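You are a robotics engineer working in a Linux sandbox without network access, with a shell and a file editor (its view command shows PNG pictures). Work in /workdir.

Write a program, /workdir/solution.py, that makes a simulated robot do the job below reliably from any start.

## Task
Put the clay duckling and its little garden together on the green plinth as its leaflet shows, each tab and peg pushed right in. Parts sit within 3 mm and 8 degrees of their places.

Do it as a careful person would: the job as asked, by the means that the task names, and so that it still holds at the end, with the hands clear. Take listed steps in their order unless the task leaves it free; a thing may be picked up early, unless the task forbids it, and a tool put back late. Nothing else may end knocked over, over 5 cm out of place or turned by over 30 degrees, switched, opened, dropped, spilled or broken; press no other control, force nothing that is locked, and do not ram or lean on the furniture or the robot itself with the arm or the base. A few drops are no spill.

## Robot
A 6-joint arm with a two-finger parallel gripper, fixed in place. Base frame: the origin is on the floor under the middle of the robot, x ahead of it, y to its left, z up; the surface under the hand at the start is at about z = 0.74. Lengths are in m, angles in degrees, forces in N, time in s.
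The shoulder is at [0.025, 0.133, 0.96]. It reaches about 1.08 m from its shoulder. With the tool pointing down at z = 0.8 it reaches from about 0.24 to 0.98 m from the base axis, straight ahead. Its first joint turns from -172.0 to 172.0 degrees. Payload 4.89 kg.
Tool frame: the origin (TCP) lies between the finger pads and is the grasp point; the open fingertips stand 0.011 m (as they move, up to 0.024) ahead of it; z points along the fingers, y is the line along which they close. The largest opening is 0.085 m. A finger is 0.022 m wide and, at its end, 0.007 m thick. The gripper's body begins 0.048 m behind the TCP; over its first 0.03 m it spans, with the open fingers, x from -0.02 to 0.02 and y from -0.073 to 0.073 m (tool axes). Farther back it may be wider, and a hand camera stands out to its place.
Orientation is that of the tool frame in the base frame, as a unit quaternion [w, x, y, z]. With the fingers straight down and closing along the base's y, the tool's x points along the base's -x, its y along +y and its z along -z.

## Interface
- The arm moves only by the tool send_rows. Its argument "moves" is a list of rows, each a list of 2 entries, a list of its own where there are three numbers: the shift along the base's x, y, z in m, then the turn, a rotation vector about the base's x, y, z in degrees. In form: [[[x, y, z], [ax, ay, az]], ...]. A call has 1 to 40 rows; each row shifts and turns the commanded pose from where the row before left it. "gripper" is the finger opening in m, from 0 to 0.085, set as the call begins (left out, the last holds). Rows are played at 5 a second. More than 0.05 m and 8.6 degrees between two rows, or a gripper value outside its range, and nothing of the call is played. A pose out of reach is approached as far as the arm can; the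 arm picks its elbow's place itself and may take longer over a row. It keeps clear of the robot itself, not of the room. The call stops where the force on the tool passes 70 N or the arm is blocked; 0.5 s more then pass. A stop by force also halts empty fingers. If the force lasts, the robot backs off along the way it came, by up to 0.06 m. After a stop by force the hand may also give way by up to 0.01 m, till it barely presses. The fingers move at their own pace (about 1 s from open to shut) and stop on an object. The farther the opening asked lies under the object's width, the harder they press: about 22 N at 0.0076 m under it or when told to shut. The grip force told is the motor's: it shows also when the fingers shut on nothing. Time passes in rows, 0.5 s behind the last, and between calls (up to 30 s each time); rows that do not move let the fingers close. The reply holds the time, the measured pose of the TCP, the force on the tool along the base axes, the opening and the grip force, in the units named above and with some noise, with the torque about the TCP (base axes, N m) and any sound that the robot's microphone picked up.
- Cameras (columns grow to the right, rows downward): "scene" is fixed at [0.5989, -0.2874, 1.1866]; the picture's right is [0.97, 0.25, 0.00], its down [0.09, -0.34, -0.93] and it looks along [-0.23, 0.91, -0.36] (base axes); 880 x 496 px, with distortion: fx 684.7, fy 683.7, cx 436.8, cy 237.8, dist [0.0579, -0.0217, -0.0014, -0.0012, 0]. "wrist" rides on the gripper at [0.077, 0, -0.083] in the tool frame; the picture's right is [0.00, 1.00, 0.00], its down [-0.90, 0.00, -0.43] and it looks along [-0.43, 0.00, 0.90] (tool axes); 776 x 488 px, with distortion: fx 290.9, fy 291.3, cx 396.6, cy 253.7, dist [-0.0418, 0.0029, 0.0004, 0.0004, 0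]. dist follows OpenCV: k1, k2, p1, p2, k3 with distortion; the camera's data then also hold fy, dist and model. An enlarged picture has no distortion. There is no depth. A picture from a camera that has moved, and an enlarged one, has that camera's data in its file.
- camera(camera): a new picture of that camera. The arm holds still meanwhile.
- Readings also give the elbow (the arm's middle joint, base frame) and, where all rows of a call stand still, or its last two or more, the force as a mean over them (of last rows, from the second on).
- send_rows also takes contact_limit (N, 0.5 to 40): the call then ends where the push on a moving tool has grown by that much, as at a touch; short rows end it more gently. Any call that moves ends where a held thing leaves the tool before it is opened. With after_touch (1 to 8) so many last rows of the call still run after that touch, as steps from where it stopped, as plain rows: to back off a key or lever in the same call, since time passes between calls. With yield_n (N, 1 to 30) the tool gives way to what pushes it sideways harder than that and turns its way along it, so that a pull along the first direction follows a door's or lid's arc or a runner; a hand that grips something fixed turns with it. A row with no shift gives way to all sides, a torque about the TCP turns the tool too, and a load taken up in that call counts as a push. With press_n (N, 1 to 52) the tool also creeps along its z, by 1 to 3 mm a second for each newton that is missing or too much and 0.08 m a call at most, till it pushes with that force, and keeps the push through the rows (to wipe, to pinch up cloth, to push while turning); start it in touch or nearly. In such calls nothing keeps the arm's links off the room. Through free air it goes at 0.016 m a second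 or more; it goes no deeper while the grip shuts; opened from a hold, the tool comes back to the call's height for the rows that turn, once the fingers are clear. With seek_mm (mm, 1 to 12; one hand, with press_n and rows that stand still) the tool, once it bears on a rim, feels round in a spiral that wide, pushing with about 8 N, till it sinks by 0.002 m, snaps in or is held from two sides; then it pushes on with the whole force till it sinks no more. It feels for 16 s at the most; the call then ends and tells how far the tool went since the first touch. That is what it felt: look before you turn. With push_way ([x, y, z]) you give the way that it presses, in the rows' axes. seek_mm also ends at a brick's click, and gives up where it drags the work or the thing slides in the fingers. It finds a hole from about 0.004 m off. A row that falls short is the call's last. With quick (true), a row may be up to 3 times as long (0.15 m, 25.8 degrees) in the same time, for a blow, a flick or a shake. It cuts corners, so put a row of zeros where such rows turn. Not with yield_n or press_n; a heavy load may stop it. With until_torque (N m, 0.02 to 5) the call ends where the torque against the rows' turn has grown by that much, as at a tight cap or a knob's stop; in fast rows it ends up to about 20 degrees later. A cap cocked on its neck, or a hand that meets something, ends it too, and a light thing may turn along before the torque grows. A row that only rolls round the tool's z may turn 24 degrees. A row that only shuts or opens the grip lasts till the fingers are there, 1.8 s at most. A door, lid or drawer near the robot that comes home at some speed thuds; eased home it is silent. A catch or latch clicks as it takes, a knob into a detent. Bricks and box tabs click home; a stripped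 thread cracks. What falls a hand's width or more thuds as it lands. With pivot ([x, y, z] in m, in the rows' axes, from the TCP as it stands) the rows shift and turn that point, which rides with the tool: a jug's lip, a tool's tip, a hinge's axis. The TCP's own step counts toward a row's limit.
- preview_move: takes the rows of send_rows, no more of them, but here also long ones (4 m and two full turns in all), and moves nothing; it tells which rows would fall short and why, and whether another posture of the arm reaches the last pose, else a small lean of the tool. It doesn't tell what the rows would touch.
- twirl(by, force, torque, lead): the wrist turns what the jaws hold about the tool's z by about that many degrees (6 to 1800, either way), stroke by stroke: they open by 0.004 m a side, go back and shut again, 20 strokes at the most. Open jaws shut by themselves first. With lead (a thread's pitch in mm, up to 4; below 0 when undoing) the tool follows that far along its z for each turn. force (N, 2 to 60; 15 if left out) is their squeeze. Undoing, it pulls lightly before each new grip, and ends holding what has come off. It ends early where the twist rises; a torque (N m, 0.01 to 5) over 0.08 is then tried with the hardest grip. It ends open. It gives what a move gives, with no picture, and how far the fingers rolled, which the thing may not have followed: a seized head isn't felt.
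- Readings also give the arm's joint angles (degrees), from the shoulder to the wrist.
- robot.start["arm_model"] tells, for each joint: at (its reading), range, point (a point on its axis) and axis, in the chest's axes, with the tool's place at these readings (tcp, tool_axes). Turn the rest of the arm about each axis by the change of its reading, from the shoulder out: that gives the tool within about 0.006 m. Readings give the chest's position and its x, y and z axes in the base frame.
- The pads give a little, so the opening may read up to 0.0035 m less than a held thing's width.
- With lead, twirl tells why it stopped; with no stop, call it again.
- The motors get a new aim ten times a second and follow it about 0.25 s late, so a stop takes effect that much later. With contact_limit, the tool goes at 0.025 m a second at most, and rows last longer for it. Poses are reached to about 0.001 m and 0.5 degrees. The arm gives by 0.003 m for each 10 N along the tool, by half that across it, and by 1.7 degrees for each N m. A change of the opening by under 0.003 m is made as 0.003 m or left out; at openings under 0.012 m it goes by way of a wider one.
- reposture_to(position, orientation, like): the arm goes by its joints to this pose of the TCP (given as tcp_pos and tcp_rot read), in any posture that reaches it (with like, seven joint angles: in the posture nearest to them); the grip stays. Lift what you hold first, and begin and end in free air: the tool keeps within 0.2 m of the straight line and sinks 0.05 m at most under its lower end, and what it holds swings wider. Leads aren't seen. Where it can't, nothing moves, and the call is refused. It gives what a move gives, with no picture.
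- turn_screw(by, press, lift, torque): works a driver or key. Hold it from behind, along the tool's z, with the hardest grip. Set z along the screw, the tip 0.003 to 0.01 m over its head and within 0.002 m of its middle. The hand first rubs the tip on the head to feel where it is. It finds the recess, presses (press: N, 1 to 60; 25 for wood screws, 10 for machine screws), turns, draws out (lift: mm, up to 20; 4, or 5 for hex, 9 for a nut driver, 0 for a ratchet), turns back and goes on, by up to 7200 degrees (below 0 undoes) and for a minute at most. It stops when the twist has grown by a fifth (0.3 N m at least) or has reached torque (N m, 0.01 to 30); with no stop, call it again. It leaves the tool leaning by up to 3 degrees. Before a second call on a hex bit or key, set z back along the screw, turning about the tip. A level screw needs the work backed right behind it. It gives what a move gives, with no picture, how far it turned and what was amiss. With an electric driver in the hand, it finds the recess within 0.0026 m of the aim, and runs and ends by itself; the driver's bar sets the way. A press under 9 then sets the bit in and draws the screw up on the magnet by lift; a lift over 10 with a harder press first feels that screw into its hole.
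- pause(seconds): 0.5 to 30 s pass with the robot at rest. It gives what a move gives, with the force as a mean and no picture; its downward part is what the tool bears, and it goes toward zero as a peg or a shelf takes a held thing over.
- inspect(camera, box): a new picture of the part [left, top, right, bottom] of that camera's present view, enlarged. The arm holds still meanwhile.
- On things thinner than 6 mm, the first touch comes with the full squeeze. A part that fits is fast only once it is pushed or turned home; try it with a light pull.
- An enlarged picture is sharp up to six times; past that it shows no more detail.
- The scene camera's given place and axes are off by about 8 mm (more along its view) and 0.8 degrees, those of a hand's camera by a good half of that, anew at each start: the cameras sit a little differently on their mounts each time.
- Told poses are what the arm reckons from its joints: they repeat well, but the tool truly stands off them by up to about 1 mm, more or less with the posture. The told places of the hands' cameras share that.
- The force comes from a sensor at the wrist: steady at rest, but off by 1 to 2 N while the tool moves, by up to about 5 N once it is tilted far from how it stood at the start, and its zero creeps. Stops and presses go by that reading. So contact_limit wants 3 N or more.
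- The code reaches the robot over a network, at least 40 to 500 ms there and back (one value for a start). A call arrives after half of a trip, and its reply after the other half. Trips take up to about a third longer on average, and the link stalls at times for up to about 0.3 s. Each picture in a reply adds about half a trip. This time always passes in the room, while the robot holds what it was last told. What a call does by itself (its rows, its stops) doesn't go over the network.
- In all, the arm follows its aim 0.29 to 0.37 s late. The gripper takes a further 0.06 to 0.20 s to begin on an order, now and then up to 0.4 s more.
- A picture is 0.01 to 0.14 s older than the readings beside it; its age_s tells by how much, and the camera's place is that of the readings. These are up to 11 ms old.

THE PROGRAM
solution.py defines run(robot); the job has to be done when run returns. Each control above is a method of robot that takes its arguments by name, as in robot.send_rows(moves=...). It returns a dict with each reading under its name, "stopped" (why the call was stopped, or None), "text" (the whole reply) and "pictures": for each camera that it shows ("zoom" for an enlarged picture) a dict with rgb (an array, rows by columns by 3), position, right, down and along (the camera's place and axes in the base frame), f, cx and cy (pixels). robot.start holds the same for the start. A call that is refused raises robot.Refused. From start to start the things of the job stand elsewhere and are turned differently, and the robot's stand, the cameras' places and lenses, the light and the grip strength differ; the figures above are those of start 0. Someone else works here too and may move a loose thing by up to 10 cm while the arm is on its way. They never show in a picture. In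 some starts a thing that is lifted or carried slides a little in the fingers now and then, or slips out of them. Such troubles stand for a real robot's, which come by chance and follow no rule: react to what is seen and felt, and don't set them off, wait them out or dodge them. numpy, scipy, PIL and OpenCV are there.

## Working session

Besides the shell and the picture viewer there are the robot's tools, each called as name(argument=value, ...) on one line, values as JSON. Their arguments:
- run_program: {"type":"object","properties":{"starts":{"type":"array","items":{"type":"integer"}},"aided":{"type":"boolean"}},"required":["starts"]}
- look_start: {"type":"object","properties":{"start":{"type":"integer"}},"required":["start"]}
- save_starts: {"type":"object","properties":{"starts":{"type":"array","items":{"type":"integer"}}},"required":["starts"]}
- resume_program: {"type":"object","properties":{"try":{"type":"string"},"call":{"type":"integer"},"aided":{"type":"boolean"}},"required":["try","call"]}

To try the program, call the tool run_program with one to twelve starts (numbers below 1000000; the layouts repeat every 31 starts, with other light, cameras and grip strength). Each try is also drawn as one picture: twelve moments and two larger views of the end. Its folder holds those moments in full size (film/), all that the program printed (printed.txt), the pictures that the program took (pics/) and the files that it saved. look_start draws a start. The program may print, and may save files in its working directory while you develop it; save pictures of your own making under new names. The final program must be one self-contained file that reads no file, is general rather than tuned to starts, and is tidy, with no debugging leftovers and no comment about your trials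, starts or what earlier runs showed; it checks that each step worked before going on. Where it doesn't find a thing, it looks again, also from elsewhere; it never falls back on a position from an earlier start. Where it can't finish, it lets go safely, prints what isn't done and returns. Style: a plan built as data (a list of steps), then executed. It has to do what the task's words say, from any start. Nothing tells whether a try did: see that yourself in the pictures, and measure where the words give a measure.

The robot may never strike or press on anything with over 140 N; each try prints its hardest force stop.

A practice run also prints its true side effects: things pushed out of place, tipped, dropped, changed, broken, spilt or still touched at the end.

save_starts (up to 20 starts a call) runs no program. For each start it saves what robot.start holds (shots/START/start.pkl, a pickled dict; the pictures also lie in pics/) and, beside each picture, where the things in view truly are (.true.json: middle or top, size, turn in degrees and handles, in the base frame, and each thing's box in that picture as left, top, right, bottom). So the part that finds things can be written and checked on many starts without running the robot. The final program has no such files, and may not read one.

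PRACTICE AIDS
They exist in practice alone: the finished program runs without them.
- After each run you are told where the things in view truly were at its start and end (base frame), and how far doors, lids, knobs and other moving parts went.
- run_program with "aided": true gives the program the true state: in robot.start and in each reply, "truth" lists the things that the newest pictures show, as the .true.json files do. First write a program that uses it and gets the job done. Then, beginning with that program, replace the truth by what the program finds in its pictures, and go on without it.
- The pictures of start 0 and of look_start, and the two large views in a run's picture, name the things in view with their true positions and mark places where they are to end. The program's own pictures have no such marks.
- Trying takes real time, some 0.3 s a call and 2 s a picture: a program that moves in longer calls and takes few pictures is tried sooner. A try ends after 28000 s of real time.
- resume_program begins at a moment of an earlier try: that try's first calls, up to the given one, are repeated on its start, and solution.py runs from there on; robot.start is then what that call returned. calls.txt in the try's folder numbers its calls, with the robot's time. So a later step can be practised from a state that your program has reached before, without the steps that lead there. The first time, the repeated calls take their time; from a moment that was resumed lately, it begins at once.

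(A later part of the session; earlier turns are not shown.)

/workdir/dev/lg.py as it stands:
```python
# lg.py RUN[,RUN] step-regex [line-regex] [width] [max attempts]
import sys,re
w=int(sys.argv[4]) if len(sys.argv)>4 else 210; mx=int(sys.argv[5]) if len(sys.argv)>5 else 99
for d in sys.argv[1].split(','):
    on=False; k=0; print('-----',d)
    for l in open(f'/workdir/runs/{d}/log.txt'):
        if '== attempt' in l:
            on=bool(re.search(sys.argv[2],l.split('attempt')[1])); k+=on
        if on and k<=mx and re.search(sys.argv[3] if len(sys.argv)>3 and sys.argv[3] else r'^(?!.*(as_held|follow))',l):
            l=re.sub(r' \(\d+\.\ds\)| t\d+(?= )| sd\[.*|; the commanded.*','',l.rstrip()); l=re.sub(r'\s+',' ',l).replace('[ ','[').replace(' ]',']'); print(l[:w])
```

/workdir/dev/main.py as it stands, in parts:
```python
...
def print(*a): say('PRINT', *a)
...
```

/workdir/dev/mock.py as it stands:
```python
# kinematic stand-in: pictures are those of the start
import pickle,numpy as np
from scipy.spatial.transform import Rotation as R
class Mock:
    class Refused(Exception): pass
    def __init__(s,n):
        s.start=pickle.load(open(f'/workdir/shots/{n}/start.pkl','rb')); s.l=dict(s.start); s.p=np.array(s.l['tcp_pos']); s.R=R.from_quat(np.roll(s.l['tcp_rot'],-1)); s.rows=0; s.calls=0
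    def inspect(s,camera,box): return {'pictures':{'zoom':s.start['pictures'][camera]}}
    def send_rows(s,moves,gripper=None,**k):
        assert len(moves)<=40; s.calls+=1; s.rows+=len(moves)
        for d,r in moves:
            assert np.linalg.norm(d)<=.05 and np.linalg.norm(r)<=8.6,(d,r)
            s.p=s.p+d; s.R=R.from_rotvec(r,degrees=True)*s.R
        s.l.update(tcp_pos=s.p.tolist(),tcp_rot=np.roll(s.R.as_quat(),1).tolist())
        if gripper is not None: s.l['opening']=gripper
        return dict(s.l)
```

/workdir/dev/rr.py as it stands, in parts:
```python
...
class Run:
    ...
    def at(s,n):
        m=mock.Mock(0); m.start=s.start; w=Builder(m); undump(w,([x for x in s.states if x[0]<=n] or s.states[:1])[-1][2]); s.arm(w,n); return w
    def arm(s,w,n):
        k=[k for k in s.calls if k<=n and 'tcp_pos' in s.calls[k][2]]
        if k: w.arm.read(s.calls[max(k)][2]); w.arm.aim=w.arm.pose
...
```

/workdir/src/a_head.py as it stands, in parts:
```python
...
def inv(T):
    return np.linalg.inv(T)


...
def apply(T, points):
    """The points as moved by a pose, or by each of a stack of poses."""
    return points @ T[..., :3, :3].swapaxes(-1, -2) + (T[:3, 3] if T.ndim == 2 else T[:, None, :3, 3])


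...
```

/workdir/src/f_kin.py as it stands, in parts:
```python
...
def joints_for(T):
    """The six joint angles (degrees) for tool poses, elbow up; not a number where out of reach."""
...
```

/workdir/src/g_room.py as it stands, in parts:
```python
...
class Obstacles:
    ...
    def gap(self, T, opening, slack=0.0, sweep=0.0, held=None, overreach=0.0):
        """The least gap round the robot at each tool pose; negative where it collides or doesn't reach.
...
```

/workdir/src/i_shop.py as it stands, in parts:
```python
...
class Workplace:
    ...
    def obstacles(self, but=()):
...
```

```bash
cd /workdir && python3 dev/lg.py 016_start3,016_start10 'left foot' '' 170 6; python3 dev/lg.py 016_start7 'right foot' '' 170 5
```

```text
----- 016_start3
#0 == attempt left foot
#26 survey plinth s0.78 t0.0 y-45.0 [e[1.1 0.3 -0.] y-45.0]; tulip s0.54 t86.4 y-97.7 [e[-1.2 0.1 1.] y-98.0]; body s0.71 t0.4 y44.4 [e[0.9 -0.2 0.5] y44.0]; head s0.78 t
#30 find foot s0.65 t49.0 y-148.1 [e[1.1 -0.4 0.1] y-148.0]
#30 grasp_for foot cost 6.6 w22.3 lean 3>3 goal z0.741 y[0.92 0.38 0.]
#39 feel gone 3.4/4.3: 1.2:0.2/0.3 1.2:0.2/0.3 2.0:0.2/0.0 3.1:0.2/0.2 3.4:2.0/0.6
#41 take opening 22.0
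#43 see_hold True foot s0.53 t49.2 y-147.6 [e[0.7 -0.2 0.8] y-149.0] d[-0.02 0.09 0.05] r[-0.25 0.01 -0.36]
#50 feel gone 2.1/4.9: -0.1:0.2/0.3 0.9:0.3/0.2 2.1:0.2/0.2 2.1:0.2/0.2 2.1:2.8/0.5
#52 lay_down foot s0.53 t48.9 y21.1 [e[0.2 0.6 0.1] y20.0]
#52 == attempt left foot
#56 find foot s0.74 t49.2 y19.7 [e[1.3 -0.2 0.3] y20.0]
#56 grasp_for foot cost 6.4 w22.3 lean 45>4 goal z0.750 y[-0.92 -0.38 0.]
#63 feel gone 1.2/2.8: 1.0:0.5/0.2 1.0:0.5/0.2 1.2:3.2/0.4
#65 take opening 22.0
#67 see_hold True foot s0.65 t49.8 y18.9 [e[0.3 -0.1 0.3] y20.0] d[0.1 -0.95 0.09] r[0.22 -0.53 1.02]
#73 see_hold True foot s0.65 t2.1 y-61.6 [e[1.6 0.4 0.] y-60.0] d[-0.57 -0.67 0.41] r[1.82 0.6 0.7]
#73 compare foot s0.64 t1.8 y-61.5 [e[1.4 0.2 0.3] y-60.0] | plinth s0.82 t0.1 y-45.0 [e[1.1 0.3 0.1] y-45.0] err 33.7 0.7 1.9
PRINT left foot: the foot has turned in the fingers
#73 == attempt left foot
#75 see_hold True foot s0.70 t2.1 y-61.5 [e[1.4 0.3 0.5] y-60.0] d[-0.07 -0.06 -0.04] r[0.45 -0.13 -0.]
#80 feel gone 1.9/5.4: 1.0:0.3/0.4 1.7:0.3/0.3 1.9:2.6/0.4
#82 lay_down foot s0.70 t49.4 y21.4 [e[0.6 0.1 0.8] y22.0]
#86 find foot s0.72 t49.7 y22.0 [e[0.6 0.5 0.3] y22.0]
#86 grasp_for foot cost 8.1 w22.3 lean 8>16 goal z0.744 y[-0.92 -0.38 0.]
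#91 take opening 22.0
#93 see_hold True foot s0.80 t49.9 y22.3 [e[0.5 0.3 0.9] y21.0] d[0.06 0.16 -0.09] r[-1.05 -0.25 -0.18]
#105 feel gone 4.6/5.1: 0.9:0.5/0.5 0.9:0.5/0.5 1.7:0.6/0.6 2.8:0.5/0.4 2.8:0.4/0.4 3.8:0.3/0.3 3.8:0.3/0.4 4.6:1.0/0.5 4.6:1.1/0.5 4.6:3.3/0.8
#107 lay_down foot s0.80 t44.6 y165.1 [e[-0.3 0.1 0.6] y164.0]
#107 == attempt left foot
#111 find foot s0.77 t45.0 y164.5 [e[1. -0.8 -0.1] y164.0]
#111 grasp_for foot cost 4.5 w23.3 lean 0>0 goal z0.741 y[-1. 0. -0.]
#119 feel gone 2.1/3.9: 1.0:0.2/0.1 1.0:0.1/0.2 2.0:0.2/0.4 2.1:2.7/1.0
#121 take opening 23.2
#123 see_hold True foot s0.70 t44.5 y163.1 [e[0.9 -1.5 0.1] y163.0] d[-0.09 0.67 -0.] r[1.47 0.6 1.18]
#130 feel gone 2.3/5.3: 1.1:0.0/0.4 1.1:0.0/0.4 2.1:-0.4/0.3 2.3:1.9/0.5
#132 lay_down foot s0.70 t44.9 y45.0 [e[-0.7 -0.4 0.1] y44.0]
#132 == attempt left foot
#136 find foot s0.74 t45.1 y44.4 [e[0.5 -0.2 -0.] y44.0]
#136 grasp_for foot cost 4.5 w23.3 lean 0>0 goal z0.741 y[1. 0. 0.]
#145 feel gone 2.5/3.9: 1.0:0.1/0.4 1.6:0.2/0.4 2.4:0.4/0.4 2.4:0.5/0.3 2.5:2.7/0.9
#147 take opening 23.2
#149 see_hold True foot s0.54 t46.5 y44.9 [e[0.9 -0.2 1.] y45.0] d[0.35 0.34 -0.18] r[-0.67 1.39 -0.66]
#156 feel gone 1.6/5.1: -0.1:0.4/0.1 0.8:0.3/0.3 0.7:0.3/0.3 1.5:0.6/0.5 1.6:2.9/0.7
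#158 lay_down foot s0.54 t45.1 y44.9 [e[0.9 0.3 0.5] y46.0]
#158 == attempt left foot
#162 find foot s0.74 t45.6 y45.5 [e[0.7 0.1 0.2] y46.0]
#162 grasp_for foot cost 4.9 w23.3 lean 0>0 goal z0.741 y[-1. 0.01 -0.]
#171 feel gone 3.0/4.1: 1.2:0.5/0.3 1.8:0.4/0.3 2.8:0.5/0.3 2.8:0.5/0.3 3.0:2.9/0.7
#173 take opening 23.2
#175 see_hold True foot s0.77 t45.5 y45.9 [e[0.6 0.6 1.] y46.0] d[0.06 0.01 0.17] r[0.76 0.13 -0.48]
#181 feel gone 1.7/4.7: 0.0:0.4/0.2 1.1:0.2/0.0 1.7:1.1/0.5 1.7:1.4/0.3
#183 lay_down foot s0.77 t45.6 y45.0 [e[0.5 0.2 -0.] y45.0]
----- 016_start10
#0 == attempt left foot
#26 survey plinth s0.78 t0.1 y-46.2 [e[-0.8 0.5 0.] y-46.0]; tulip s0.65 t87.3 y155.2 [e[-0.3 2.6 0.8] y155.0]; body s0.63 t178.4 y142.4 [e[-0.4 2. -1.5] y-37.0]; head s0
#30 find foot s0.72 t49.4 y106.0 [e[-1.8 1.1 0.5] y106.0]
#30 grasp_for foot cost 8.6 w22.3 lean 3>3 goal z0.742 y[0.92 0.38 0.]
#35 take opening 22.0
#37 see_hold True foot s0.60 t50.2 y107.3 [e[-0.5 0.6 1.6] y106.0] d[-0.01 0.51 -0.31] r[-0.06 0.75 -0.91]
#45 feel gone 2.2/5.8: 0.6:0.2/0.3 1.5:0.1/0.3 2.1:1.1/0.8 2.1:1.4/0.8 2.1:1.4/0.8 2.2:3.0/1.0
#47 lay_down foot s0.60 t49.4 y21.3 [e[0.4 0.6 0.9] y20.0]
#47 == attempt left foot
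#51 find foot s0.76 t49.7 y20.0 [e[-0.8 1. 0.5] y20.0]
#51 grasp_for foot cost 8.0 w23.5 lean 53>3 goal z0.751 y[0.87 0.5 -0.]
#58 feel gone 1.8/3.4: 0.9:0.1/0.5 0.8:0.1/0.5 1.8:2.2/0.8
#60 take opening 22.0
#62 see_hold True foot s0.71 t47.4 y24.5 [e[-0.2 0.8 0.2] y25.0] d[0.59 -0.49 0.8] r[1.3 -1.92 -6.02]
#71 feel gone 3.8/5.2: -0.1:0.2/0.2 1.1:-0.0/0.5 2.1:0.3/0.3 2.7:0.3/0.2 3.6:0.3/0.4 3.6:0.3/0.4 3.8:3.0/0.2
#73 lay_down foot s0.71 t44.4 y45.1 [e[-2.3 0.2 1.5] y48.0]
#73 == attempt left foot
#77 find foot s0.76 t49.1 y48.3 [e[-0.2 0.8 -0.] y48.0]
#77 grasp_for foot cost 6.9 w22.4 lean 0>0 goal z0.741 y[0.92 0.39 -0.09]
#82 take opening 21.5
#84 see_hold True foot s0.59 t50.2 y50.9 [e[0.4 1.3 0.8] y48.0] d[-0.17 0.38 -0.54] r[-0.03 1.08 -2.13]
#90 feel gone 2.4/5.8: 0.8:0.0/0.4 1.8:0.1/0.3 2.1:0.1/0.3 2.4:1.8/0.6
#92 lay_down foot s0.59 t49.2 y21.4 [e[0.5 1.3 0.7] y19.0]
#92 == attempt left foot
#96 find foot s0.76 t49.3 y19.0 [e[0. 1.5 0.1] y19.0]
#96 grasp_for foot cost 8.1 w23.5 lean 53>4 goal z0.751 y[0.87 0.5 0.]
#104 feel gone 2.1/3.1: 0.8:-0.1/0.3 2.0:0.2/0.3 2.0:0.3/0.3 2.1:3.3/0.7
#106 take opening 22.5
#108 see_hold True foot s0.69 t48.7 y26.8 [e[0.2 1.3 -0.6] y27.0] d[1.54 -0.17 0.56] r[0.18 -0.62 -12.35]
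#117 feel gone 4.8/5.4: 0.8:0.2/0.5 0.8:0.2/0.5 2.0:0.2/0.7 2.8:0.0/0.6 2.8:0.0/0.6 3.9:0.0/0.1 4.8:1.2/0.2
#119 lay_down foot s0.69 t44.7 y45.1 [e[-2.6 0.3 0.8] y43.0]
#119 == attempt left foot
#123 find foot s0.77 t49.4 y42.6 [e[-1.1 1.1 0.4] y43.0]
#123 grasp_for foot cost 7.9 w23.5 lean 53>4 goal z0.751 y[0.87 0.5 0.]
#130 feel gone 2.0/3.4: 1.0:-0.2/0.3 1.9:-0.1/0.2 2.0:2.9/0.7
#132 take opening 22.5
#134 see_hold True foot s0.67 t48.8 y50.0 [e[-0.4 0.9 0.3] y49.0] d[1.21 0.64 0.4] r[0.53 -0.48 -10.73]
#144 feel gone 4.4/4.8: -0.1:0.3/0.3 1.0:0.1/0.1 1.9:0.1/0.2 1.9:0.1/0.2 2.9:0.4/0.2 3.9:0.5/0.5 3.8:0.6/0.6 4.4:2.4/0.6
#146 lay_down foot s0.67 t44.7 y45.3 [e[-1.8 0.8 0.6] y43.0]
#146 == attempt left foot
#150 find foot s0.75 t49.2 y43.1 [e[-0.3 1.3 0.3] y43.0]
#150 grasp_for foot cost 7.0 w22.4 lean 0>0 goal z0.741 y[0.93 0.36 -0.06]
#155 take opening 22.0
#157 see_hold True foot s0.56 t50.0 y45.1 [e[0.3 0.8 1.2] y43.0] d[-0.03 0.83 -0.32] r[0.11 0.72 -1.49]
#165 feel gone 2.1/5.1: 0.9:-0.3/0.3 0.9:-0.4/0.4 1.8:-0.4/0.5 2.0:2.1/1.0 2.0:2.2/0.9 2.1:2.2/0.6
#167 lay_down foot s0.56 t49.0 y21.2 [e[-0.2 0.2 0.3] y19.0]
----- 016_start7
#92 == attempt right foot
#96 find foot s0.76 t45.3 y-11.3 [e[0.9 -0. -0.1] y-11.0]
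#96 grasp_for foot cost 5.1 w23.3 lean 0>0 goal z0.741 y[-1. 0. -0.]
#109 feel gone 1.7/3.8: 0.0:0.0/0.7 1.0:0.1/0.2 1.6:0.7/0.9 1.6:2.6/1.2 1.6:2.9/1.3 1.6:2.9/1.3 1.6:2.8/1.3 1.6:2.8/1.3 1.7:2.8/0.3
#111 take opening 23.1
#113 see_hold True foot s0.71 t43.9 y-9.7 [e[1. 0.2 0.5] y-10.0] d[0.32 -0.15 0.18] r[0.11 1.43 -1.57]
#119 feel gone 2.1/5.1: 0.0:0.3/0.8 0.8:-0.1/0.7 2.0:-0.1/0.8 2.1:2.3/0.7
#121 lay_down foot s0.71 t45.4 y44.9 [e[1. 0.9 0.] y44.0]
#121 == attempt right foot
#125 find foot s0.75 t45.9 y44.4 [e[1.1 -0.2 0.5] y44.0]
#125 grasp_for foot cost 4.0 w23.3 lean 53>7 goal z0.751 y[1. 0.01 -0.01]
#132 feel gone 1.8/4.0: 0.1:1.0/0.7 1.1:0.9/1.2 1.8:1.4/0.5
#134 take opening 23.1
#136 see_hold True foot s0.72 t45.1 y45.1 [e[0.6 0.5 0.9] y46.0] d[0.04 0.12 0.43] r[1.14 -0.85 0.13]
#142 see_hold True foot s0.66 t7.0 y-29.5 [e[0.9 0.1 0.1] y-30.0] d[0.44 -1.38 -1.27] r[6.85 -0.42 1.59]
#142 compare foot s0.64 t8.1 y-29.8 [e[0.8 0.3 0.4] y-30.0] | plinth s0.86 t0.1 y-44.5 [e[1.3 -0. 0.4] y-44.0] err 35.6 0.9 8.2
PRINT right foot: the foot has turned in the fingers
#142 == attempt right foot
#144 see_hold True foot s0.68 t8.2 y-29.7 [e[0.7 0.2 0.3] y-30.0] d[-0.26 -0.15 0.18] r[0.12 -0.26 -0.13]
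#153 feel gone 3.4/5.1: 0.0:0.5/0.1 1.1:0.5/0.3 2.1:0.6/0.4 2.0:0.6/0.7 2.9:0.6/0.5 2.8:0.7/0.5 3.4:2.9/0.8
#155 lay_down foot s0.68 t45.9 y105.1 [e[0.7 -1.1 1.7] y104.0]
#159 find foot s0.76 t49.4 y104.7 [e[0.9 -0.3 0.2] y104.0]
#159 grasp_for foot cost 6.4 w22.3 lean 3>3 goal z0.742 y[0.92 0.38 0.]
#167 feel gone 2.5/4.3: 0.9:0.4/0.1 0.9:0.4/0.2 2.0:0.4/0.7 2.5:2.0/0.5
#169 take opening 21.9
#171 see_hold True foot s0.59 t49.3 y106.3 [e[0.7 0.2 0.3] y104.0] d[-0.02 -0.01 -0.06] r[-0.81 -0.16 -1.65]
#177 feel gone 2.2/5.4: 1.0:0.1/0.4 1.0:0.1/0.4 2.0:0.0/0.5 2.2:2.3/0.8
#179 lay_down foot s0.59 t49.7 y21.3 [e[-0.5 0.1 0.6] y16.0]
#179 == attempt right foot
#183 find foot s0.74 t49.6 y15.9 [e[0.7 1. 0.4] y16.0]
#183 grasp_for foot cost 6.4 w22.3 lean 3>3 goal z0.742 y[-0.92 -0.38 0.]
#188 take opening 21.9
#190 see_hold True foot s0.79 t49.6 y16.5 [e[-0.2 0.7 0.7] y16.0] d[0.1 0.07 0.17] r[-0.55 -0.06 -0.85]
#196 feel gone 2.5/5.3: 0.8:-0.1/0.3 1.9:0.2/0.4 1.9:0.3/0.6 2.5:1.3/0.5
#198 lay_down foot s0.79 t49.6 y21.2 [e[0. 0. 0.1] y20.0]
#198 == attempt right foot
#202 find foot s0.73 t49.7 y20.4 [e[0.6 -0.1 0.6] y20.0]
#202 grasp_for foot cost 6.3 w22.4 lean 0>0 goal z0.742 y[-0.93 -0.37 0.07]
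#207 take opening 21.9
#209 see_hold True foot s0.79 t50.4 y21.4 [e[0.4 0.5 0.3] y20.0] d[0.05 -0.41 0.32] r[-1.41 -0.88 -1.2]
#216 feel gone 2.4/5.3: 1.1:0.5/0.3 1.1:0.6/0.2 2.0:0.5/0.4 2.0:0.5/0.4 2.4:2.2/0.4
#218 lay_down foot s0.79 t49.6 y21.3 [e[0.3 -0.4 0.2] y19.0]
```

```bash
cd /workdir && python3 dev/lg.py 016_start1 'tail' '' 170 8; head -20 runs/016_start9/log.txt | cut -c1-200
```

```text
----- 016_start1
#328 == attempt tail
#332 find tail s0.65 t75.5 y142.7 [e[1.6 0.5 0.4] y142.0]
#332 grasp_for tail cost 3.1 w15.0 lean 15>5 goal z0.792 y[1. 0. 0.]
#338 feel gone 0.6/2.5: 0.6:1.3/0.6 0.6:1.5/0.5
#340 take opening 14.3
#342 see_hold False tail s0.39 t76.7 y144.1 [e[1.6 1. -0.7] y142.0] d[0. 0. 0.] r[-0. -0. -0.]
PRINT tail: the tail has turned in the fingers
#342 == attempt tail
#344 see_hold False tail s0.39 t77.2 y143.9 [e[1.7 1. -0.8] y142.0] d[0. 0. 0.] r[-0. -0. -0.]
#355 feel gone 4.3/6.7: 1.3:0.7/0.3 1.3:0.8/0.3 2.1:0.7/0.3 2.1:0.8/0.2 3.3:0.8/0.3 3.3:0.8/0.3 4.2:0.6/0.3 4.2:0.7/0.3 4.3:3.4/0.9
#357 lay_down tail s0.39 t75.5 y-75.1 [e[0.1 0.4 0.6] y-75.0]
#361 find tail s0.63 t75.4 y-75.3 [e[1.7 0.8 0.8] y-75.0]
#361 grasp_for tail cost 3.3 w15.0 lean 0>0 goal z0.742 y[1. 0. -0.01]
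#370 feel gone 3.1/4.3: 1.0:0.2/0.3 2.1:0.1/0.3 2.1:0.1/0.3 2.9:0.4/0.2 3.1:2.8/0.2
#372 take opening 14.0
#374 see_hold True tail s0.68 t76.2 y-75.0 [e[1.3 0.2 0.9] y-76.0] d[0.01 0.42 -0.23] r[2.63 0.69 -0.21]
#380 feel gone 2.6/5.9: 1.0:0.0/0.5 2.1:-0.0/0.5 2.6:1.1/0.5 2.6:1.5/0.4
#382 lay_down tail s0.68 t75.1 y0.2 [e[1.6 0.5 1.5] y-1.0]
#382 == attempt tail
#386 find tail s0.66 t75.3 y-1.1 [e[1.6 0.5 0.5] y-1.0]
#386 grasp_for tail cost 3.4 w15.0 lean 0>0 goal z0.742 y[1. 0.01 -0.02]
#394 feel gone 2.1/4.0: 1.0:0.4/0.8 1.0:0.4/0.9 1.8:0.4/0.7 2.1:2.6/1.0
#396 take opening 14.0
#398 see_hold True tail s0.61 t76.2 y-0.5 [e[1.2 0.3 0.4] y-1.0] d[0.01 0.73 -0.39] r[2.59 0.53 -0.44]
#405 feel gone 2.7/5.1: 0.0:0.5/0.3 1.1:0.4/0.6 2.2:0.2/0.6 2.2:0.2/0.7 2.7:1.3/0.5
#407 lay_down tail s0.61 t75.4 y0.4 [e[2.2 0.1 0.6] y0.0]
#407 == attempt tail
#411 find tail s0.68 t75.7 y0.2 [e[2.1 0.2 0.6] y0.0]
#411 grasp_for tail cost 3.5 w15.0 lean 52>32 goal z0.792 y[1. 0. 0.]
#418 feel gone 1.5/3.8: 0.9:0.0/0.3 1.5:1.1/0.4 1.5:1.7/0.5
#420 take opening 14.3
#422 see_hold False tail s0.35 t74.7 y-0.2 [e[1.2 -0.2 -0.] y0.0] d[0. 0. 0.] r[-0. -0. 0.]
PRINT tail: the tail has turned in the fingers
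#422 == attempt tail
#424 see_hold False tail s0.39 t74.8 y-0.2 [e[1.2 -0.2 -0.2] y0.0] d[0. 0. 0.] r[-0. -0. 0.]
#432 feel gone 4.5/5.9: 1.0:0.1/0.3 2.0:0.1/0.3 3.1:0.2/0.2 3.0:0.2/0.3 4.1:0.1/0.4 4.5:1.6/0.7
#434 lay_down tail s0.39 t75.9 y0.1 [e[1. -0.7 -0.3] y0.0]
#438 find tail s0.64 t75.8 y0.1 [e[1.9 0.4 0.3] y0.0]
#438 grasp_for tail cost 3.5 w15.0 lean 0>0 goal z0.742 y[1. 0. 0.]
#446 feel gone 2.3/3.8: 0.8:0.2/0.1 0.7:0.2/0.2 2.1:0.0/0.2 2.3:2.2/0.4
#448 take opening 14.0
#450 see_hold True tail s0.62 t76.1 y0.2 [e[1.5 -0. -0.3] y0.0] d[-0.25 0.49 -0.41] r[3.17 0.05 -0.17]
#460 feel gone 6.2/5.8: 1.0:0.1/0.1 1.0:0.1/0.1 2.1:0.2/0.1 3.1:0.1/0.3 4.2:0.1/0.4 4.2:0.0/0.5 5.1:0.1/0.5 6.2:0.3/0.5
#462 lay_down tail s0.62 t75.8 y0.2 [e[1.3 -0. 0.8] y0.0]
#462 == attempt tail
#466 find tail s0.78 t75.5 y-0.4 [e[1.3 0.3 -0.4] y0.0]
#466 grasp_for tail cost 4.0 w15.0 lean 0>0 goal z0.742 y[1. -0. -0.01]
#473 feel gone 2.1/3.1: 1.1:-0.1/0.5 1.9:-0.1/0.3 2.1:2.3/0.6
#475 take opening 14.3
#477 see_hold True tail s0.56 t75.8 y1.6 [e[1.7 -0.2 -0.2] y0.0] d[-0.81 0.3 -0.57] r[0.79 -0. -1.69]
#485 feel gone 3.5/5.8: -0.1:0.4/0.4 1.1:0.3/0.3 2.1:0.3/0.4 2.0:0.3/0.5 3.1:0.4/0.4 3.5:2.0/0.4
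#487 lay_down tail s0.56 t75.5 y-0.5 [e[2.8 -0.2 0.5] y-2.0]
#487 == attempt tail
#491 find tail s0.70 t75.9 y-1.9 [e[1.7 0.7 0.4] y-2.0]
#491 grasp_for tail cost 3.6 w15.0 lean 0>0 goal z0.742 y[1. 0. -0.03]
#500 feel gone 2.8/3.9: 0.9:0.4/0.4 1.9:0.2/0.4 1.9:0.2/0.4 2.7:1.1/0.7 2.8:3.0/1.0
#502 take opening 14.3
#504 see_hold True tail s0.63 t76.6 y-1.7 [e[1.3 0.1 0.1] y-2.0] d[-0.18 -0.12 -0.29] r[1.77 0.4 -0.24]
#511 feel gone 3.1/5.6: 1.1:0.0/0.2 2.3:0.0/0.1 2.3:0.1/0.1 3.1:0.2/0.2 3.1:2.6/0.6
#513 lay_down tail s0.63 t75.9 y-0.3 [e[1.7 -0.5 0.7] y-1.0]
#513 == attempt tail
#517 find tail s0.62 t75.9 y-0.5 [e[1.8 -0.1 0.9] y-1.0]
#517 grasp_for tail cost 3.4 w15.0 lean 0>0 goal z0.742 y[1. 0. 0.]
#526 feel gone 3.0/4.3: 1.2:0.5/0.1 2.2:0.5/0.2 2.1:0.5/0.2 2.9:0.4/0.1 3.0:2.7/0.5
#528 take opening 14.3
#530 see_hold True tail s0.62 t77.2 y0.4 [e[1.3 0. 1.] y-1.0] d[-0.02 0.42 -0.47] r[3.69 0.85 -0.6]
#537 feel gone 2.7/5.3: 1.0:0.5/0.5 1.0:0.5/0.6 2.0:0.7/0.3 2.0:0.7/0.2 2.7:1.5/0.1
#539 lay_down tail s0.62 t75.9 y-0.1 [e[1.8 -0.3 0.9] y-1.0]
#0 t0 == attempt left foot
PRINT left foot: there is no free path
#2 t0 == attempt left foot
PRINT left foot: there is no free path
#4 t0 == attempt left foot
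PRINT left foot: there is no free path
#6 t0 == attempt left foot
PRINT left foot: there is no free path
#8 t0 == attempt left foot
PRINT left foot: there is no free path
#10 t0 == attempt left foot
PRINT left foot: there is no free path
#12 t0 == attempt left foot
PRINT left foot: there is no free path
#14 t0 == attempt left foot
PRINT left foot: there is no free path
#16 t0 == attempt left foot
PRINT left foot: there is no free path
#18 t0 == attempt left foot
PRINT left foot: there is no free path
```

```bash
cd /workdir && cat dev/rr.py dev/show.py; python3 - <<'E'
import sys; sys.path.insert(0,'/workdir/dev')
from rr import *
R=Run('016_start9',False); w=R.at(2)
print(w.mat.pose, w.mat.score); print(w.arm.aim); print(joints_for(w.arm.aim), R.start['joint angles'] if hasattr(R,'start') else '')
print(apply(inv(w.mat.pose),w.arm.aim[:3,3]), w.obstacles().gap(w.arm.aim[None],0.085,overreach=20))
E
```

```text
# offline access to a recorded run: R=Run('012_start0'); w=R.at(n) builder with the state of the last checkpoint <= n, arm as at call n; R.view(w,n)
import sys,time,json; sys.path.insert(0,'/workdir/dev')
from tools import *
import mock
g=loadall(); globals().update(g); np.set_printoptions(precision=2,suppress=True,linewidth=200)
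_m=open('/workdir/dev/main.py').read(); exec(_m[_m.index('_P = '):_m.index('def vs_truth')])
class Run:
    def __init__(s,d,pics=True):
        s.calls={}; s.states=[]; n=0; first=True
        for r in records(d):
            if r[0]=='start': s.start=r[2]; continue
            if r[0]=='state':
                s.states.append((r[2][0],r[1],r[2][1]))
                if first: n=r[2][0]
                continue
            n+=1; first=False
            if not pics: r[2].pop('pictures',None)
            s.calls[n]=r
    def at(s,n):
        m=mock.Mock(0); m.start=s.start; w=Builder(m); undump(w,([x for x in s.states if x[0]<=n] or s.states[:1])[-1][2]); s.arm(w,n); return w
    def arm(s,w,n):
        k=[k for k in s.calls if k<=n and 'tcp_pos' in s.calls[k][2]]
        if k: w.arm.read(s.calls[max(k)][2]); w.arm.aim=w.arm.pose
    def view(s,w,n):
        s.arm(w,n); cam=s.calls[n][1]['camera']; keep=w.robot.__dict__.get('inspect'); w.robot.inspect=lambda **k:s.calls[n][2]
        return w.picture(cam)
    def truth(s,n): return s.calls[n][2].get('truth')
# show.py RUN a b : calls a..b of a run, pictures to /tmp/a.png
import sys; sys.path.insert(0,'/workdir/dev')
from tools import *
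import numpy as np,cv2
d,a,b=sys.argv[1],int(sys.argv[2]),int(sys.argv[3]); n=0; ims=[]; first=True
for r in records(d):
    if r[0]=='state' and first and isinstance(r[2],tuple): n=r[2][0]
    if r[0] in('start','state'): continue
    n+=1; first=False
    if a<=n<=b:
        x=r[2]
        if r[0]=='inspect':
            im=np.ascontiguousarray(x['pictures']['zoom']['rgb'][:,:,::-1]); im=((im/255)**.7*255).astype(np.uint8); cv2.putText(im,str(n),(5,25),0,.9,(0,255,255),2); ims.append(im)
        elif '-q' not in sys.argv:
            m=np.array(r[1]['moves']); print(n,x['t'],len(m),(m[:,0].sum(0)*1000).round(1),{k:v for k,v in r[1].items() if k!='moves'},'pos',x['tcp_pos'],'F',x.get('mean force',x['force']),'T',x['wrist_torque'],'op',x['opening'],x['finger_force'],x['stopped'] or '',[l for l in x['text'].split('\n') if 'sound' in l or 'hear' in l] or '')
if ims: montage(ims,'/tmp/a.png',2 if len(ims)<5 else 3,(776,488) if len(ims)<5 else (620,390))
[[ 0.72  0.69  0.    0.41]
 [-0.69  0.72  0.    0.6 ]
 [ 0.    0.    1.    0.74]
 [ 0.    0.    0.    1.  ]] 0
[[-1.   -0.   -0.    0.33]
 [ 0.    1.   -0.    0.29]
 [ 0.   -0.   -1.    1.08]
 [ 0.    0.    0.    1.  ]]
[ 27.57 -15.79 112.41  96.47  90.05  27.57] [27.6, -15.8, 0.0, 112.4, 96.5, 90.1, 27.5]
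[ 0.15 -0.28  0.34] [0.03]
```

```bash
cd /workdir && python3 dev/lg.py 016_start4 'tulip' '' 200 3; python3 dev/lg.py 016_start5 'left wing' '' 400 2;  python3 dev/lg.py 016_start6 'right wing' '' 170 14
```

```text
----- 016_start4
#195 == attempt tulip
#199 find tulip s0.66 t86.5 y129.1 [e[1.8 2. 1.2] y108.0]
#199 grasp_for tulip cost 13.2 w59.7 lean 45>45 goal z0.749 y[0.1 -0.06 0.99]
#207 feel gone 2.6/2.7: 0.9:-0.1/0.7 1.9:0.1/0.5 2.5:1.1/0.7 2.6:1.4/0.8
#209 take opening 13.5
PRINT tulip: the arm was stopped (stopped in row 2: the force on the tool passed its limit at 70 N (the readings are from after the stop))
#210 == attempt tulip
#223 survey plinth s0.90 t0.0 y-45.0 [e[-0.1 1. 0.2] y-45.0]; body s0.55 t0.7 y-92.6 [e[-0.6 1.1 0.6] y-93.0]; head s0.63 t0.8 y3.6 [e[-0.1 0.9 0.1] y4.0]; wing s0.72 t83.0 y135.0 r16 [e[-0.4 0.6 0.8]
PRINT tulip: no tulip is to be seen
#223 == attempt tulip
#235 survey plinth s0.90 t0.0 y-45.0 [e[-0.2 0.8 0.2] y-45.0]; tulip s0.37 t85.7 y128.7 [e[-0.3 3.3 0.2] y-50.0]; body s0.56 t0.8 y-92.9 [e[-0.3 1.1 0.5] y-93.0]; head s0.67 t1.1 y3.7 [e[-0.1 1.3 0.3]
#239 find tulip s0.70 t86.2 y131.9 [e[1.1 2.3 0.9] y-50.0]
#239 grasp_for None
PRINT tulip: the tulip cannot be gripped
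----- 016_start5
#418 == attempt left wing
PRINT left wing: no wing is to be seen
#418 == attempt left wing
#430 survey plinth s0.83 t0.0 y-45.8 [e[-0.3 -0.1 0.1] y-46.0]; head s0.71 t0.4 y-78.5 [e[-0.4 -0.8 0.3] y-78.0]; wing s0.36 t94.3 y-72.5 r50 [e[14.8 3.4 1.3] y118.0]; hat s0.61 t0.8 y-64.2 [e[0.1 -1.3 0.7] y-102.0]; collar s0.65 t1.3 y-108.4 [e[-0.1 -1.1 0.1] y-108.0]; beak s0.65 t75.8 y39.7 [e[-0.9 0.2 0.6] y39.0]; bobble s0.81 t0.2 y-63.1 [e[-0.1 -0.4 0.1] y-164.0]
#434 find wing s0.69 t96.9 y118.3 r-11 [e[-0.3 -0.4 0.8] y118.0]
#434 grasp_for None
PRINT left wing: the wing cannot be gripped
----- 016_start6
#555 == attempt right wing
#559 find wing s0.72 t83.1 y-96.2 r18 [e[-0.8 0.8 0.2] y-96.0]
#559 grasp_for wing cost 10.3 w21.5 lean 30>17 goal z0.791 y[0.95 -0.31 -0.02]
#564 feel gone 0.5/2.5: 0.5:2.2/0.4
#566 take opening 12.4
#568 see_hold False wing s0.25 t83.8 y-83.9 r5 [e[-0.7 4.6 -4.4] y-101.0] d[0. 0. 0.] r[-0. 0. -0.]
PRINT right wing: the wing has turned in the fingers
#568 == attempt right wing
#570 see_hold False wing s0.26 t82.8 y-95.1 r17 [e[-1.5 -0.5 -4.9] y-101.0] d[0. 0. 0.] r[-0. 0. -0.]
#581 feel gone 5.7/5.3: 0.0:0.3/0.1 0.9:-0.3/0.3 1.8:-0.4/0.2 2.6:0.1/0.6 2.6:0.2/0.5 3.7:-0.2/0.5 4.7:0.1/0.4 4.7:0.1/0.3 5.7:0.7/0.6
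#583 lay_down wing s0.26 t83.0 y-165.8 r18 [e[9.5 4.3 0.8] y-165.0]
#587 find wing s0.73 t83.2 y-164.9 r18 [e[-0.6 0.4 0.1] y-165.0]
#587 grasp_for wing cost 13.9 w21.5 lean 22>17 goal z0.791 y[-0.95 0.31 0.04]
#596 feel gone 0.4/2.5: 0.0:0.3/0.7 0.4:1.8/1.1 0.5:3.1/1.4 0.5:3.1/1.4 0.4:3.0/1.0
#598 take opening 12.7
#600 see_hold False wing s0.18 t97.6 y-169.7 r18 [e[-0.7 -4. -2.4] y-97.0] d[0. 0. 0.] r[0. 0. -0.]
PRINT right wing: the wing has turned in the fingers
#600 == attempt right wing
#602 see_hold False wing s0.18 t97.7 y-169.7 r18 [e[-0.7 -4. -2.4] y-97.0] d[0. 0. 0.] r[0. 0. -0.]
#614 feel gone 3.3/5.7: 0.0:0.9/1.1 0.9:0.8/1.1 0.9:0.9/1.2 1.9:0.5/1.3 1.9:0.5/1.2 2.8:0.7/1.1 2.8:0.7/1.1 3.3:2.4/1.0 3.3:2.6/1.0 3.3:2.5/1.0
#616 lay_down wing s0.18 t83.4 y-165.9 r18 [e[15.6 10. 0.6] y-156.0]
#620 find wing s0.67 t82.8 y-155.7 r-13 [e[0. -0.2 0.5] y-156.0]
#620 grasp_for wing cost 8.0 w21.9 lean 45>22 goal z0.791 y[-0.97 -0.24 0.07]
#626 feel gone 0.3/2.5: 0.0:0.9/0.3 0.3:3.4/0.5
#628 take opening 22.3
#630 see_hold False wing s0.27 t81.8 y-156.3 r-12 [e[-0.4 -0.1 0.4] y-156.0] d[0. 0. 0.] r[-0. 0. -0.]
PRINT right wing: the wing has turned in the fingers
#630 == attempt right wing
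#632 see_hold False wing s0.26 t82.3 y-156.4 r-12 [e[-0.4 0.9 0.5] y-156.0] d[0. 0. 0.] r[-0. 0. -0.]
#635 feel gone 1.0/6.3: 1.0:1.2/0.4
#637 lay_down wing s0.26 t82.8 y26.8 r-14 [e[0.3 1.5 5.2] y28.0]
#641 find wing s0.69 t96.8 y28.6 r-12 [e[-0.9 0.3 0.9] y28.0]
#641 grasp_for wing cost 10.7 w22.0 lean 60>26 goal z0.791 y[0.97 0.22 0.08]
#646 feel gone 0.5/2.5: 0.5:2.0/0.4
#648 take opening 22.3
#650 see_hold False wing s0.37 t96.2 y28.5 r-11 [e[-0.2 -0.2 0.6] y29.0] d[0. 0. 0.] r[0. -0. 0.]
PRINT right wing: the wing has turned in the fingers
#650 == attempt right wing
#652 see_hold False wing s0.35 t96.4 y28.6 r-11 [e[-0.2 -0.1 0.6] y29.0] d[0. 0. 0.] r[0. -0. 0.]
#662 feel gone 6.0/6.0: 0.9:0.3/1.2 0.9:0.4/1.4 1.9:0.1/0.9 3.1:0.1/0.6 3.1:0.1/0.6 4.0:-0.1/1.1 5.0:-0.3/0.8 6.0:-0.2/0.6
#664 lay_down wing s0.35 t96.8 y58.6 r-12 [e[0.3 0.3 1.1] y59.0]
#668 find wing s0.72 t97.4 y59.0 r-12 [e[-0.3 0.9 0.6] y59.0]
#668 grasp_for wing cost 12.1 w22.1 lean 0>0 goal z0.754 y[0.98 0.2 -0.04]
#675 feel gone 1.1/2.7: 0.0:0.4/0.2 1.0:0.4/0.2 1.1:3.0/0.2
#677 take opening 22.0
#679 see_hold True wing s0.56 t97.1 y58.8 r-11 [e[-0.8 0.9 1.] y59.0] d[-0.37 0.42 -0.06] r[-0.74 -0.2 0.14]
#688 feel gone 6.1/5.8: 1.3:-0.8/1.1 2.1:-0.5/1.0 3.3:-0.4/0.2 4.3:-0.0/0.4 5.2:-0.2/0.1 5.2:-0.2/0.1 6.1:-0.3/0.4
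#690 lay_down wing s0.56 t97.5 y118.2 r-12 [e[-0.1 0. 0.9] y118.0]
#690 == attempt right wing
#694 find wing s0.71 t97.6 y118.9 r-12 [e[0.1 0. 0.9] y118.0]
#694 grasp_for wing cost 11.6 w22.1 lean 0>0 goal z0.754 y[-0.98 -0.2 0.05]
#702 feel gone 2.4/3.0: 1.2:0.8/0.4 2.2:0.8/0.2 2.2:0.8/0.2 2.4:2.9/0.2
#704 take opening 22.3
#706 see_hold True wing s0.72 t96.4 y118.3 r-10 [e[-0.8 0.6 0.2] y118.0] d[-0.4 -0.92 0.47] r[1.21 0.82 0.21]
#717 feel gone 4.8/4.9: -0.1:-0.1/0.4 0.9:0.3/0.2 1.9:0.8/0.3 1.9:0.9/0.3 2.8:0.7/0.5 2.8:0.6/0.5 3.9:0.7/0.1 3.9:0.7/0.1 4.8:0.5/0.1
#719 lay_down wing s0.72 t97.8 y118.6 r-12 [e[0. -0.6 1.3] y118.0]
#719 == attempt right wing
#723 find wing s0.71 t97.2 y118.8 r-12 [e[-0.2 0. 0.7] y118.0]
#723 grasp_for wing cost 11.7 w22.1 lean 0>0 goal z0.753 y[-0.98 -0.2 0.05]
#729 feel gone 1.1/2.9: 0.6:0.4/0.4 1.1:1.3/0.4
#731 take opening 22.3
#733 see_hold True wing s0.74 t96.6 y118.2 r-10 [e[-0.9 0.6 0.1] y118.0] d[0.12 -0.85 0.61] r[1.34 0.4 0.24]
#746 feel gone 6.1/5.4: 1.0:0.6/0.5 1.0:0.5/0.6 2.2:0.7/0.4 2.2:0.8/0.4 3.0:1.0/0.6 3.0:0.9/0.7 4.1:0.9/0.6 4.1:0.9/0.7 5.0:0.8/0.9 5.0:0.9/0.9 6.1:0.7/0.5
#748 lay_down wing s0.74 t97.2 y118.3 r-12 [e[-0.5 0.4 0.5] y118.0]
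#748 == attempt right wing
#752 find wing s0.73 t97.1 y118.7 r-12 [e[-0.5 0.5 0.9] y118.0]
#752 grasp_for wing cost 11.6 w22.1 lean 0>0 goal z0.753 y[0.98 0.2 -0.05]
#761 feel gone 2.2/3.0: 1.1:-0.2/0.7 2.1:-0.4/0.5 2.1:1.6/0.8 2.1:1.8/0.8 2.2:4.0/1.3
#763 take opening 22.0
#765 see_hold True wing s0.57 t97.4 y118.5 r-10 [e[-0.7 0.8 1.3] y118.0] d[-0.34 0.49 -0.06] r[-1.13 0.06 0.22]
#776 feel gone 5.7/5.7: 0.9:-0.3/1.2 1.7:-0.3/0.7 2.8:-0.1/0.6 3.6:-0.2/0.6 4.6:-0.2/0.6 4.6:-0.2/0.6 5.5:-0.6/0.6 5.5:-0.6/0.6 5.7:1.8/0.9
#778 lay_down wing s0.57 t97.3 y118.3 r-11 [e[-0.9 1.2 1.1] y119.0]
#778 == attempt right wing
#782 find wing s0.71 t96.9 y118.9 r-11 [e[-0.6 0.8 0.4] y119.0]
#782 grasp_for wing cost 11.9 w22.1 lean 0>0 goal z0.753 y[-0.98 -0.19 0.04]
#789 feel gone 1.2/2.6: 0.9:0.3/0.3 0.8:0.2/0.3 1.2:2.3/0.4
#791 take opening 22.3
#793 see_hold True wing s0.76 t96.6 y118.6 r-11 [e[-0.2 -0.2 0.6] y119.0] d[-0.32 -0.68 0.24] r[0.81 0.23 0.12]
#803 feel gone 5.7/5.9: 1.0:0.7/1.0 1.6:0.3/0.7 1.6:0.2/0.6 2.9:-0.0/0.4 4.1:0.0/0.4 4.9:-0.1/0.2 4.9:-0.3/0.3 5.7:-0.3/0.2
#805 lay_down wing s0.76 t96.8 y117.7 r-12 [e[-1.3 1.1 1.2] y118.0]
#805 == attempt right wing
#809 find wing s0.72 t97.0 y118.5 r-12 [e[-1. 0.6 0.5] y118.0]
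#809 grasp_for wing cost 11.9 w22.1 lean 0>0 goal z0.753 y[-0.98 -0.2 0.05]
#816 feel gone 1.4/2.7: 1.0:0.2/0.7 1.5:1.0/0.8 1.4:2.3/0.1
#818 take opening 22.0
#820 see_hold True wing s0.76 t96.6 y117.9 r-10 [e[-1.3 0.6 0.8] y118.0] d[-0.03 -1.28 0.21] r[1.37 0.15 0.29]
#830 feel gone 5.8/5.6: 1.0:-0.4/0.9 2.1:0.2/0.6 3.1:0.2/0.6 3.1:0.1/0.6 4.2:0.2/0.8 5.1:-0.4/0.6 5.1:-0.5/0.6 5.8:0.4/0.5
#832 lay_down wing s0.76 t97.1 y118.0 r-12 [e[-0.8 1.1 0.9] y118.0]
#832 == attempt right wing
#836 find wing s0.76 t97.3 y118.8 r-11 [e[-0.3 0.8 0.4] y118.0]
#836 grasp_for wing cost 11.9 w22.1 lean 0>0 goal z0.754 y[-0.98 -0.19 0.05]
#847 feel gone 1.2/2.6: 1.1:0.2/1.3 1.1:0.2/1.4 1.2:2.7/1.8 1.2:2.8/1.8 1.2:2.8/1.8 1.2:2.7/1.8 1.2:2.8/0.8
#849 take opening 22.0
#851 see_hold True wing s0.75 t97.0 y118.5 r-11 [e[-1.3 -0.2 0.4] y118.0] d[-0.34 -0.77 0.03] r[0.4 -0.01 0.14]
#861 feel gone 5.2/5.2: -0.1:0.1/0.8 1.1:-0.1/0.4 2.2:0.5/0.6 2.1:0.6/0.6 3.1:0.5/0.5 3.1:0.5/0.5 4.1:0.4/0.6 5.2:0.3/0.4
#863 lay_down wing s0.75 t97.2 y118.1 r-11 [e[-1.6 0.6 1.1] y119.0]
#863 == attempt right wing
#867 find wing s0.74 t97.1 y118.9 r-12 [e[-1.2 0.3 0.5] y119.0]
#867 grasp_for wing cost 11.8 w22.1 lean 0>0 goal z0.753 y[-0.98 -0.2 0.04]
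#875 feel gone 1.1/2.7: 1.0:0.4/1.5 1.1:2.0/1.5 1.1:2.8/1.5 1.1:3.3/0.4
#877 take opening 22.3
#879 see_hold True wing s0.70 t96.7 y118.6 r-10 [e[-0.7 0.4 0.6] y119.0] d[-0.36 -1.09 0.] r[1.14 0.28 0.06]
#889 feel gone 5.9/5.7: 1.0:0.2/0.8 1.0:0.2/0.8 2.0:0.0/1.1 3.2:-0.4/1.1 4.1:-0.7/0.9 5.0:-0.4/0.9 5.0:-0.4/1.2 5.9:0.0/0.8
#891 lay_down wing s0.70 t96.9 y118.1 r-11 [e[-1.1 0.2 0.9] y118.0]
#891 == attempt right wing
#895 find wing s0.74 t97.2 y118.6 r-11 [e[-0.8 -0.1 0.5] y118.0]
#895 grasp_for wing cost 11.7 w22.2 lean 0>0 goal z0.753 y[-0.98 -0.19 0.05]
#902 feel gone 1.3/2.7: 0.9:0.6/0.5 0.9:0.6/0.5 1.3:1.7/0.6
#904 take opening 22.0
#906 see_hold True wing s0.72 t96.8 y118.3 r-10 [e[-1.2 -0.1 0.6] y118.0] d[-0.27 -0.01 0.2] r[1. 0.32 0.15]
#916 feel gone 6.2/5.7: 1.1:0.0/1.2 1.1:0.0/1.3 2.0:-0.5/1.1 3.1:-0.5/1.4 4.1:-0.5/1.3 5.1:-0.1/1.2 5.0:-0.1/1.2 6.2:-0.1/1.2
#918 lay_down wing s0.72 t97.0 y117.8 r-11 [e[-0.5 0.7 0.6] y118.0]
#918 == attempt right wing
#922 find wing s0.70 t97.1 y118.7 r-11 [e[-0.2 0.4 1.] y118.0]
#922 grasp_for wing cost 11.3 w22.1 lean 0>0 goal z0.753 y[0.98 0.19 -0.05]
#929 feel gone 2.3/3.2: 1.1:-0.1/0.0 2.0:-0.2/0.2 2.3:1.9/0.2
#931 take opening 22.0
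#933 see_hold True wing s0.57 t97.4 y118.2 r-11 [e[-0.4 0.9 1.2] y118.0] d[-0.31 0.83 0.07] r[-0.38 -0.09 0.29]
#943 feel gone 4.9/4.9: 0.0:0.3/0.4 1.0:0.2/0.8 1.9:0.3/0.8 2.0:0.3/0.8 3.0:0.2/0.7 4.0:0.3/0.7 4.0:0.4/0.7 4.9:0.9/1.0
#945 lay_down wing s0.57 t97.0 y117.7 r-11 [e[-0.8 0.4 1.1] y118.0]
```

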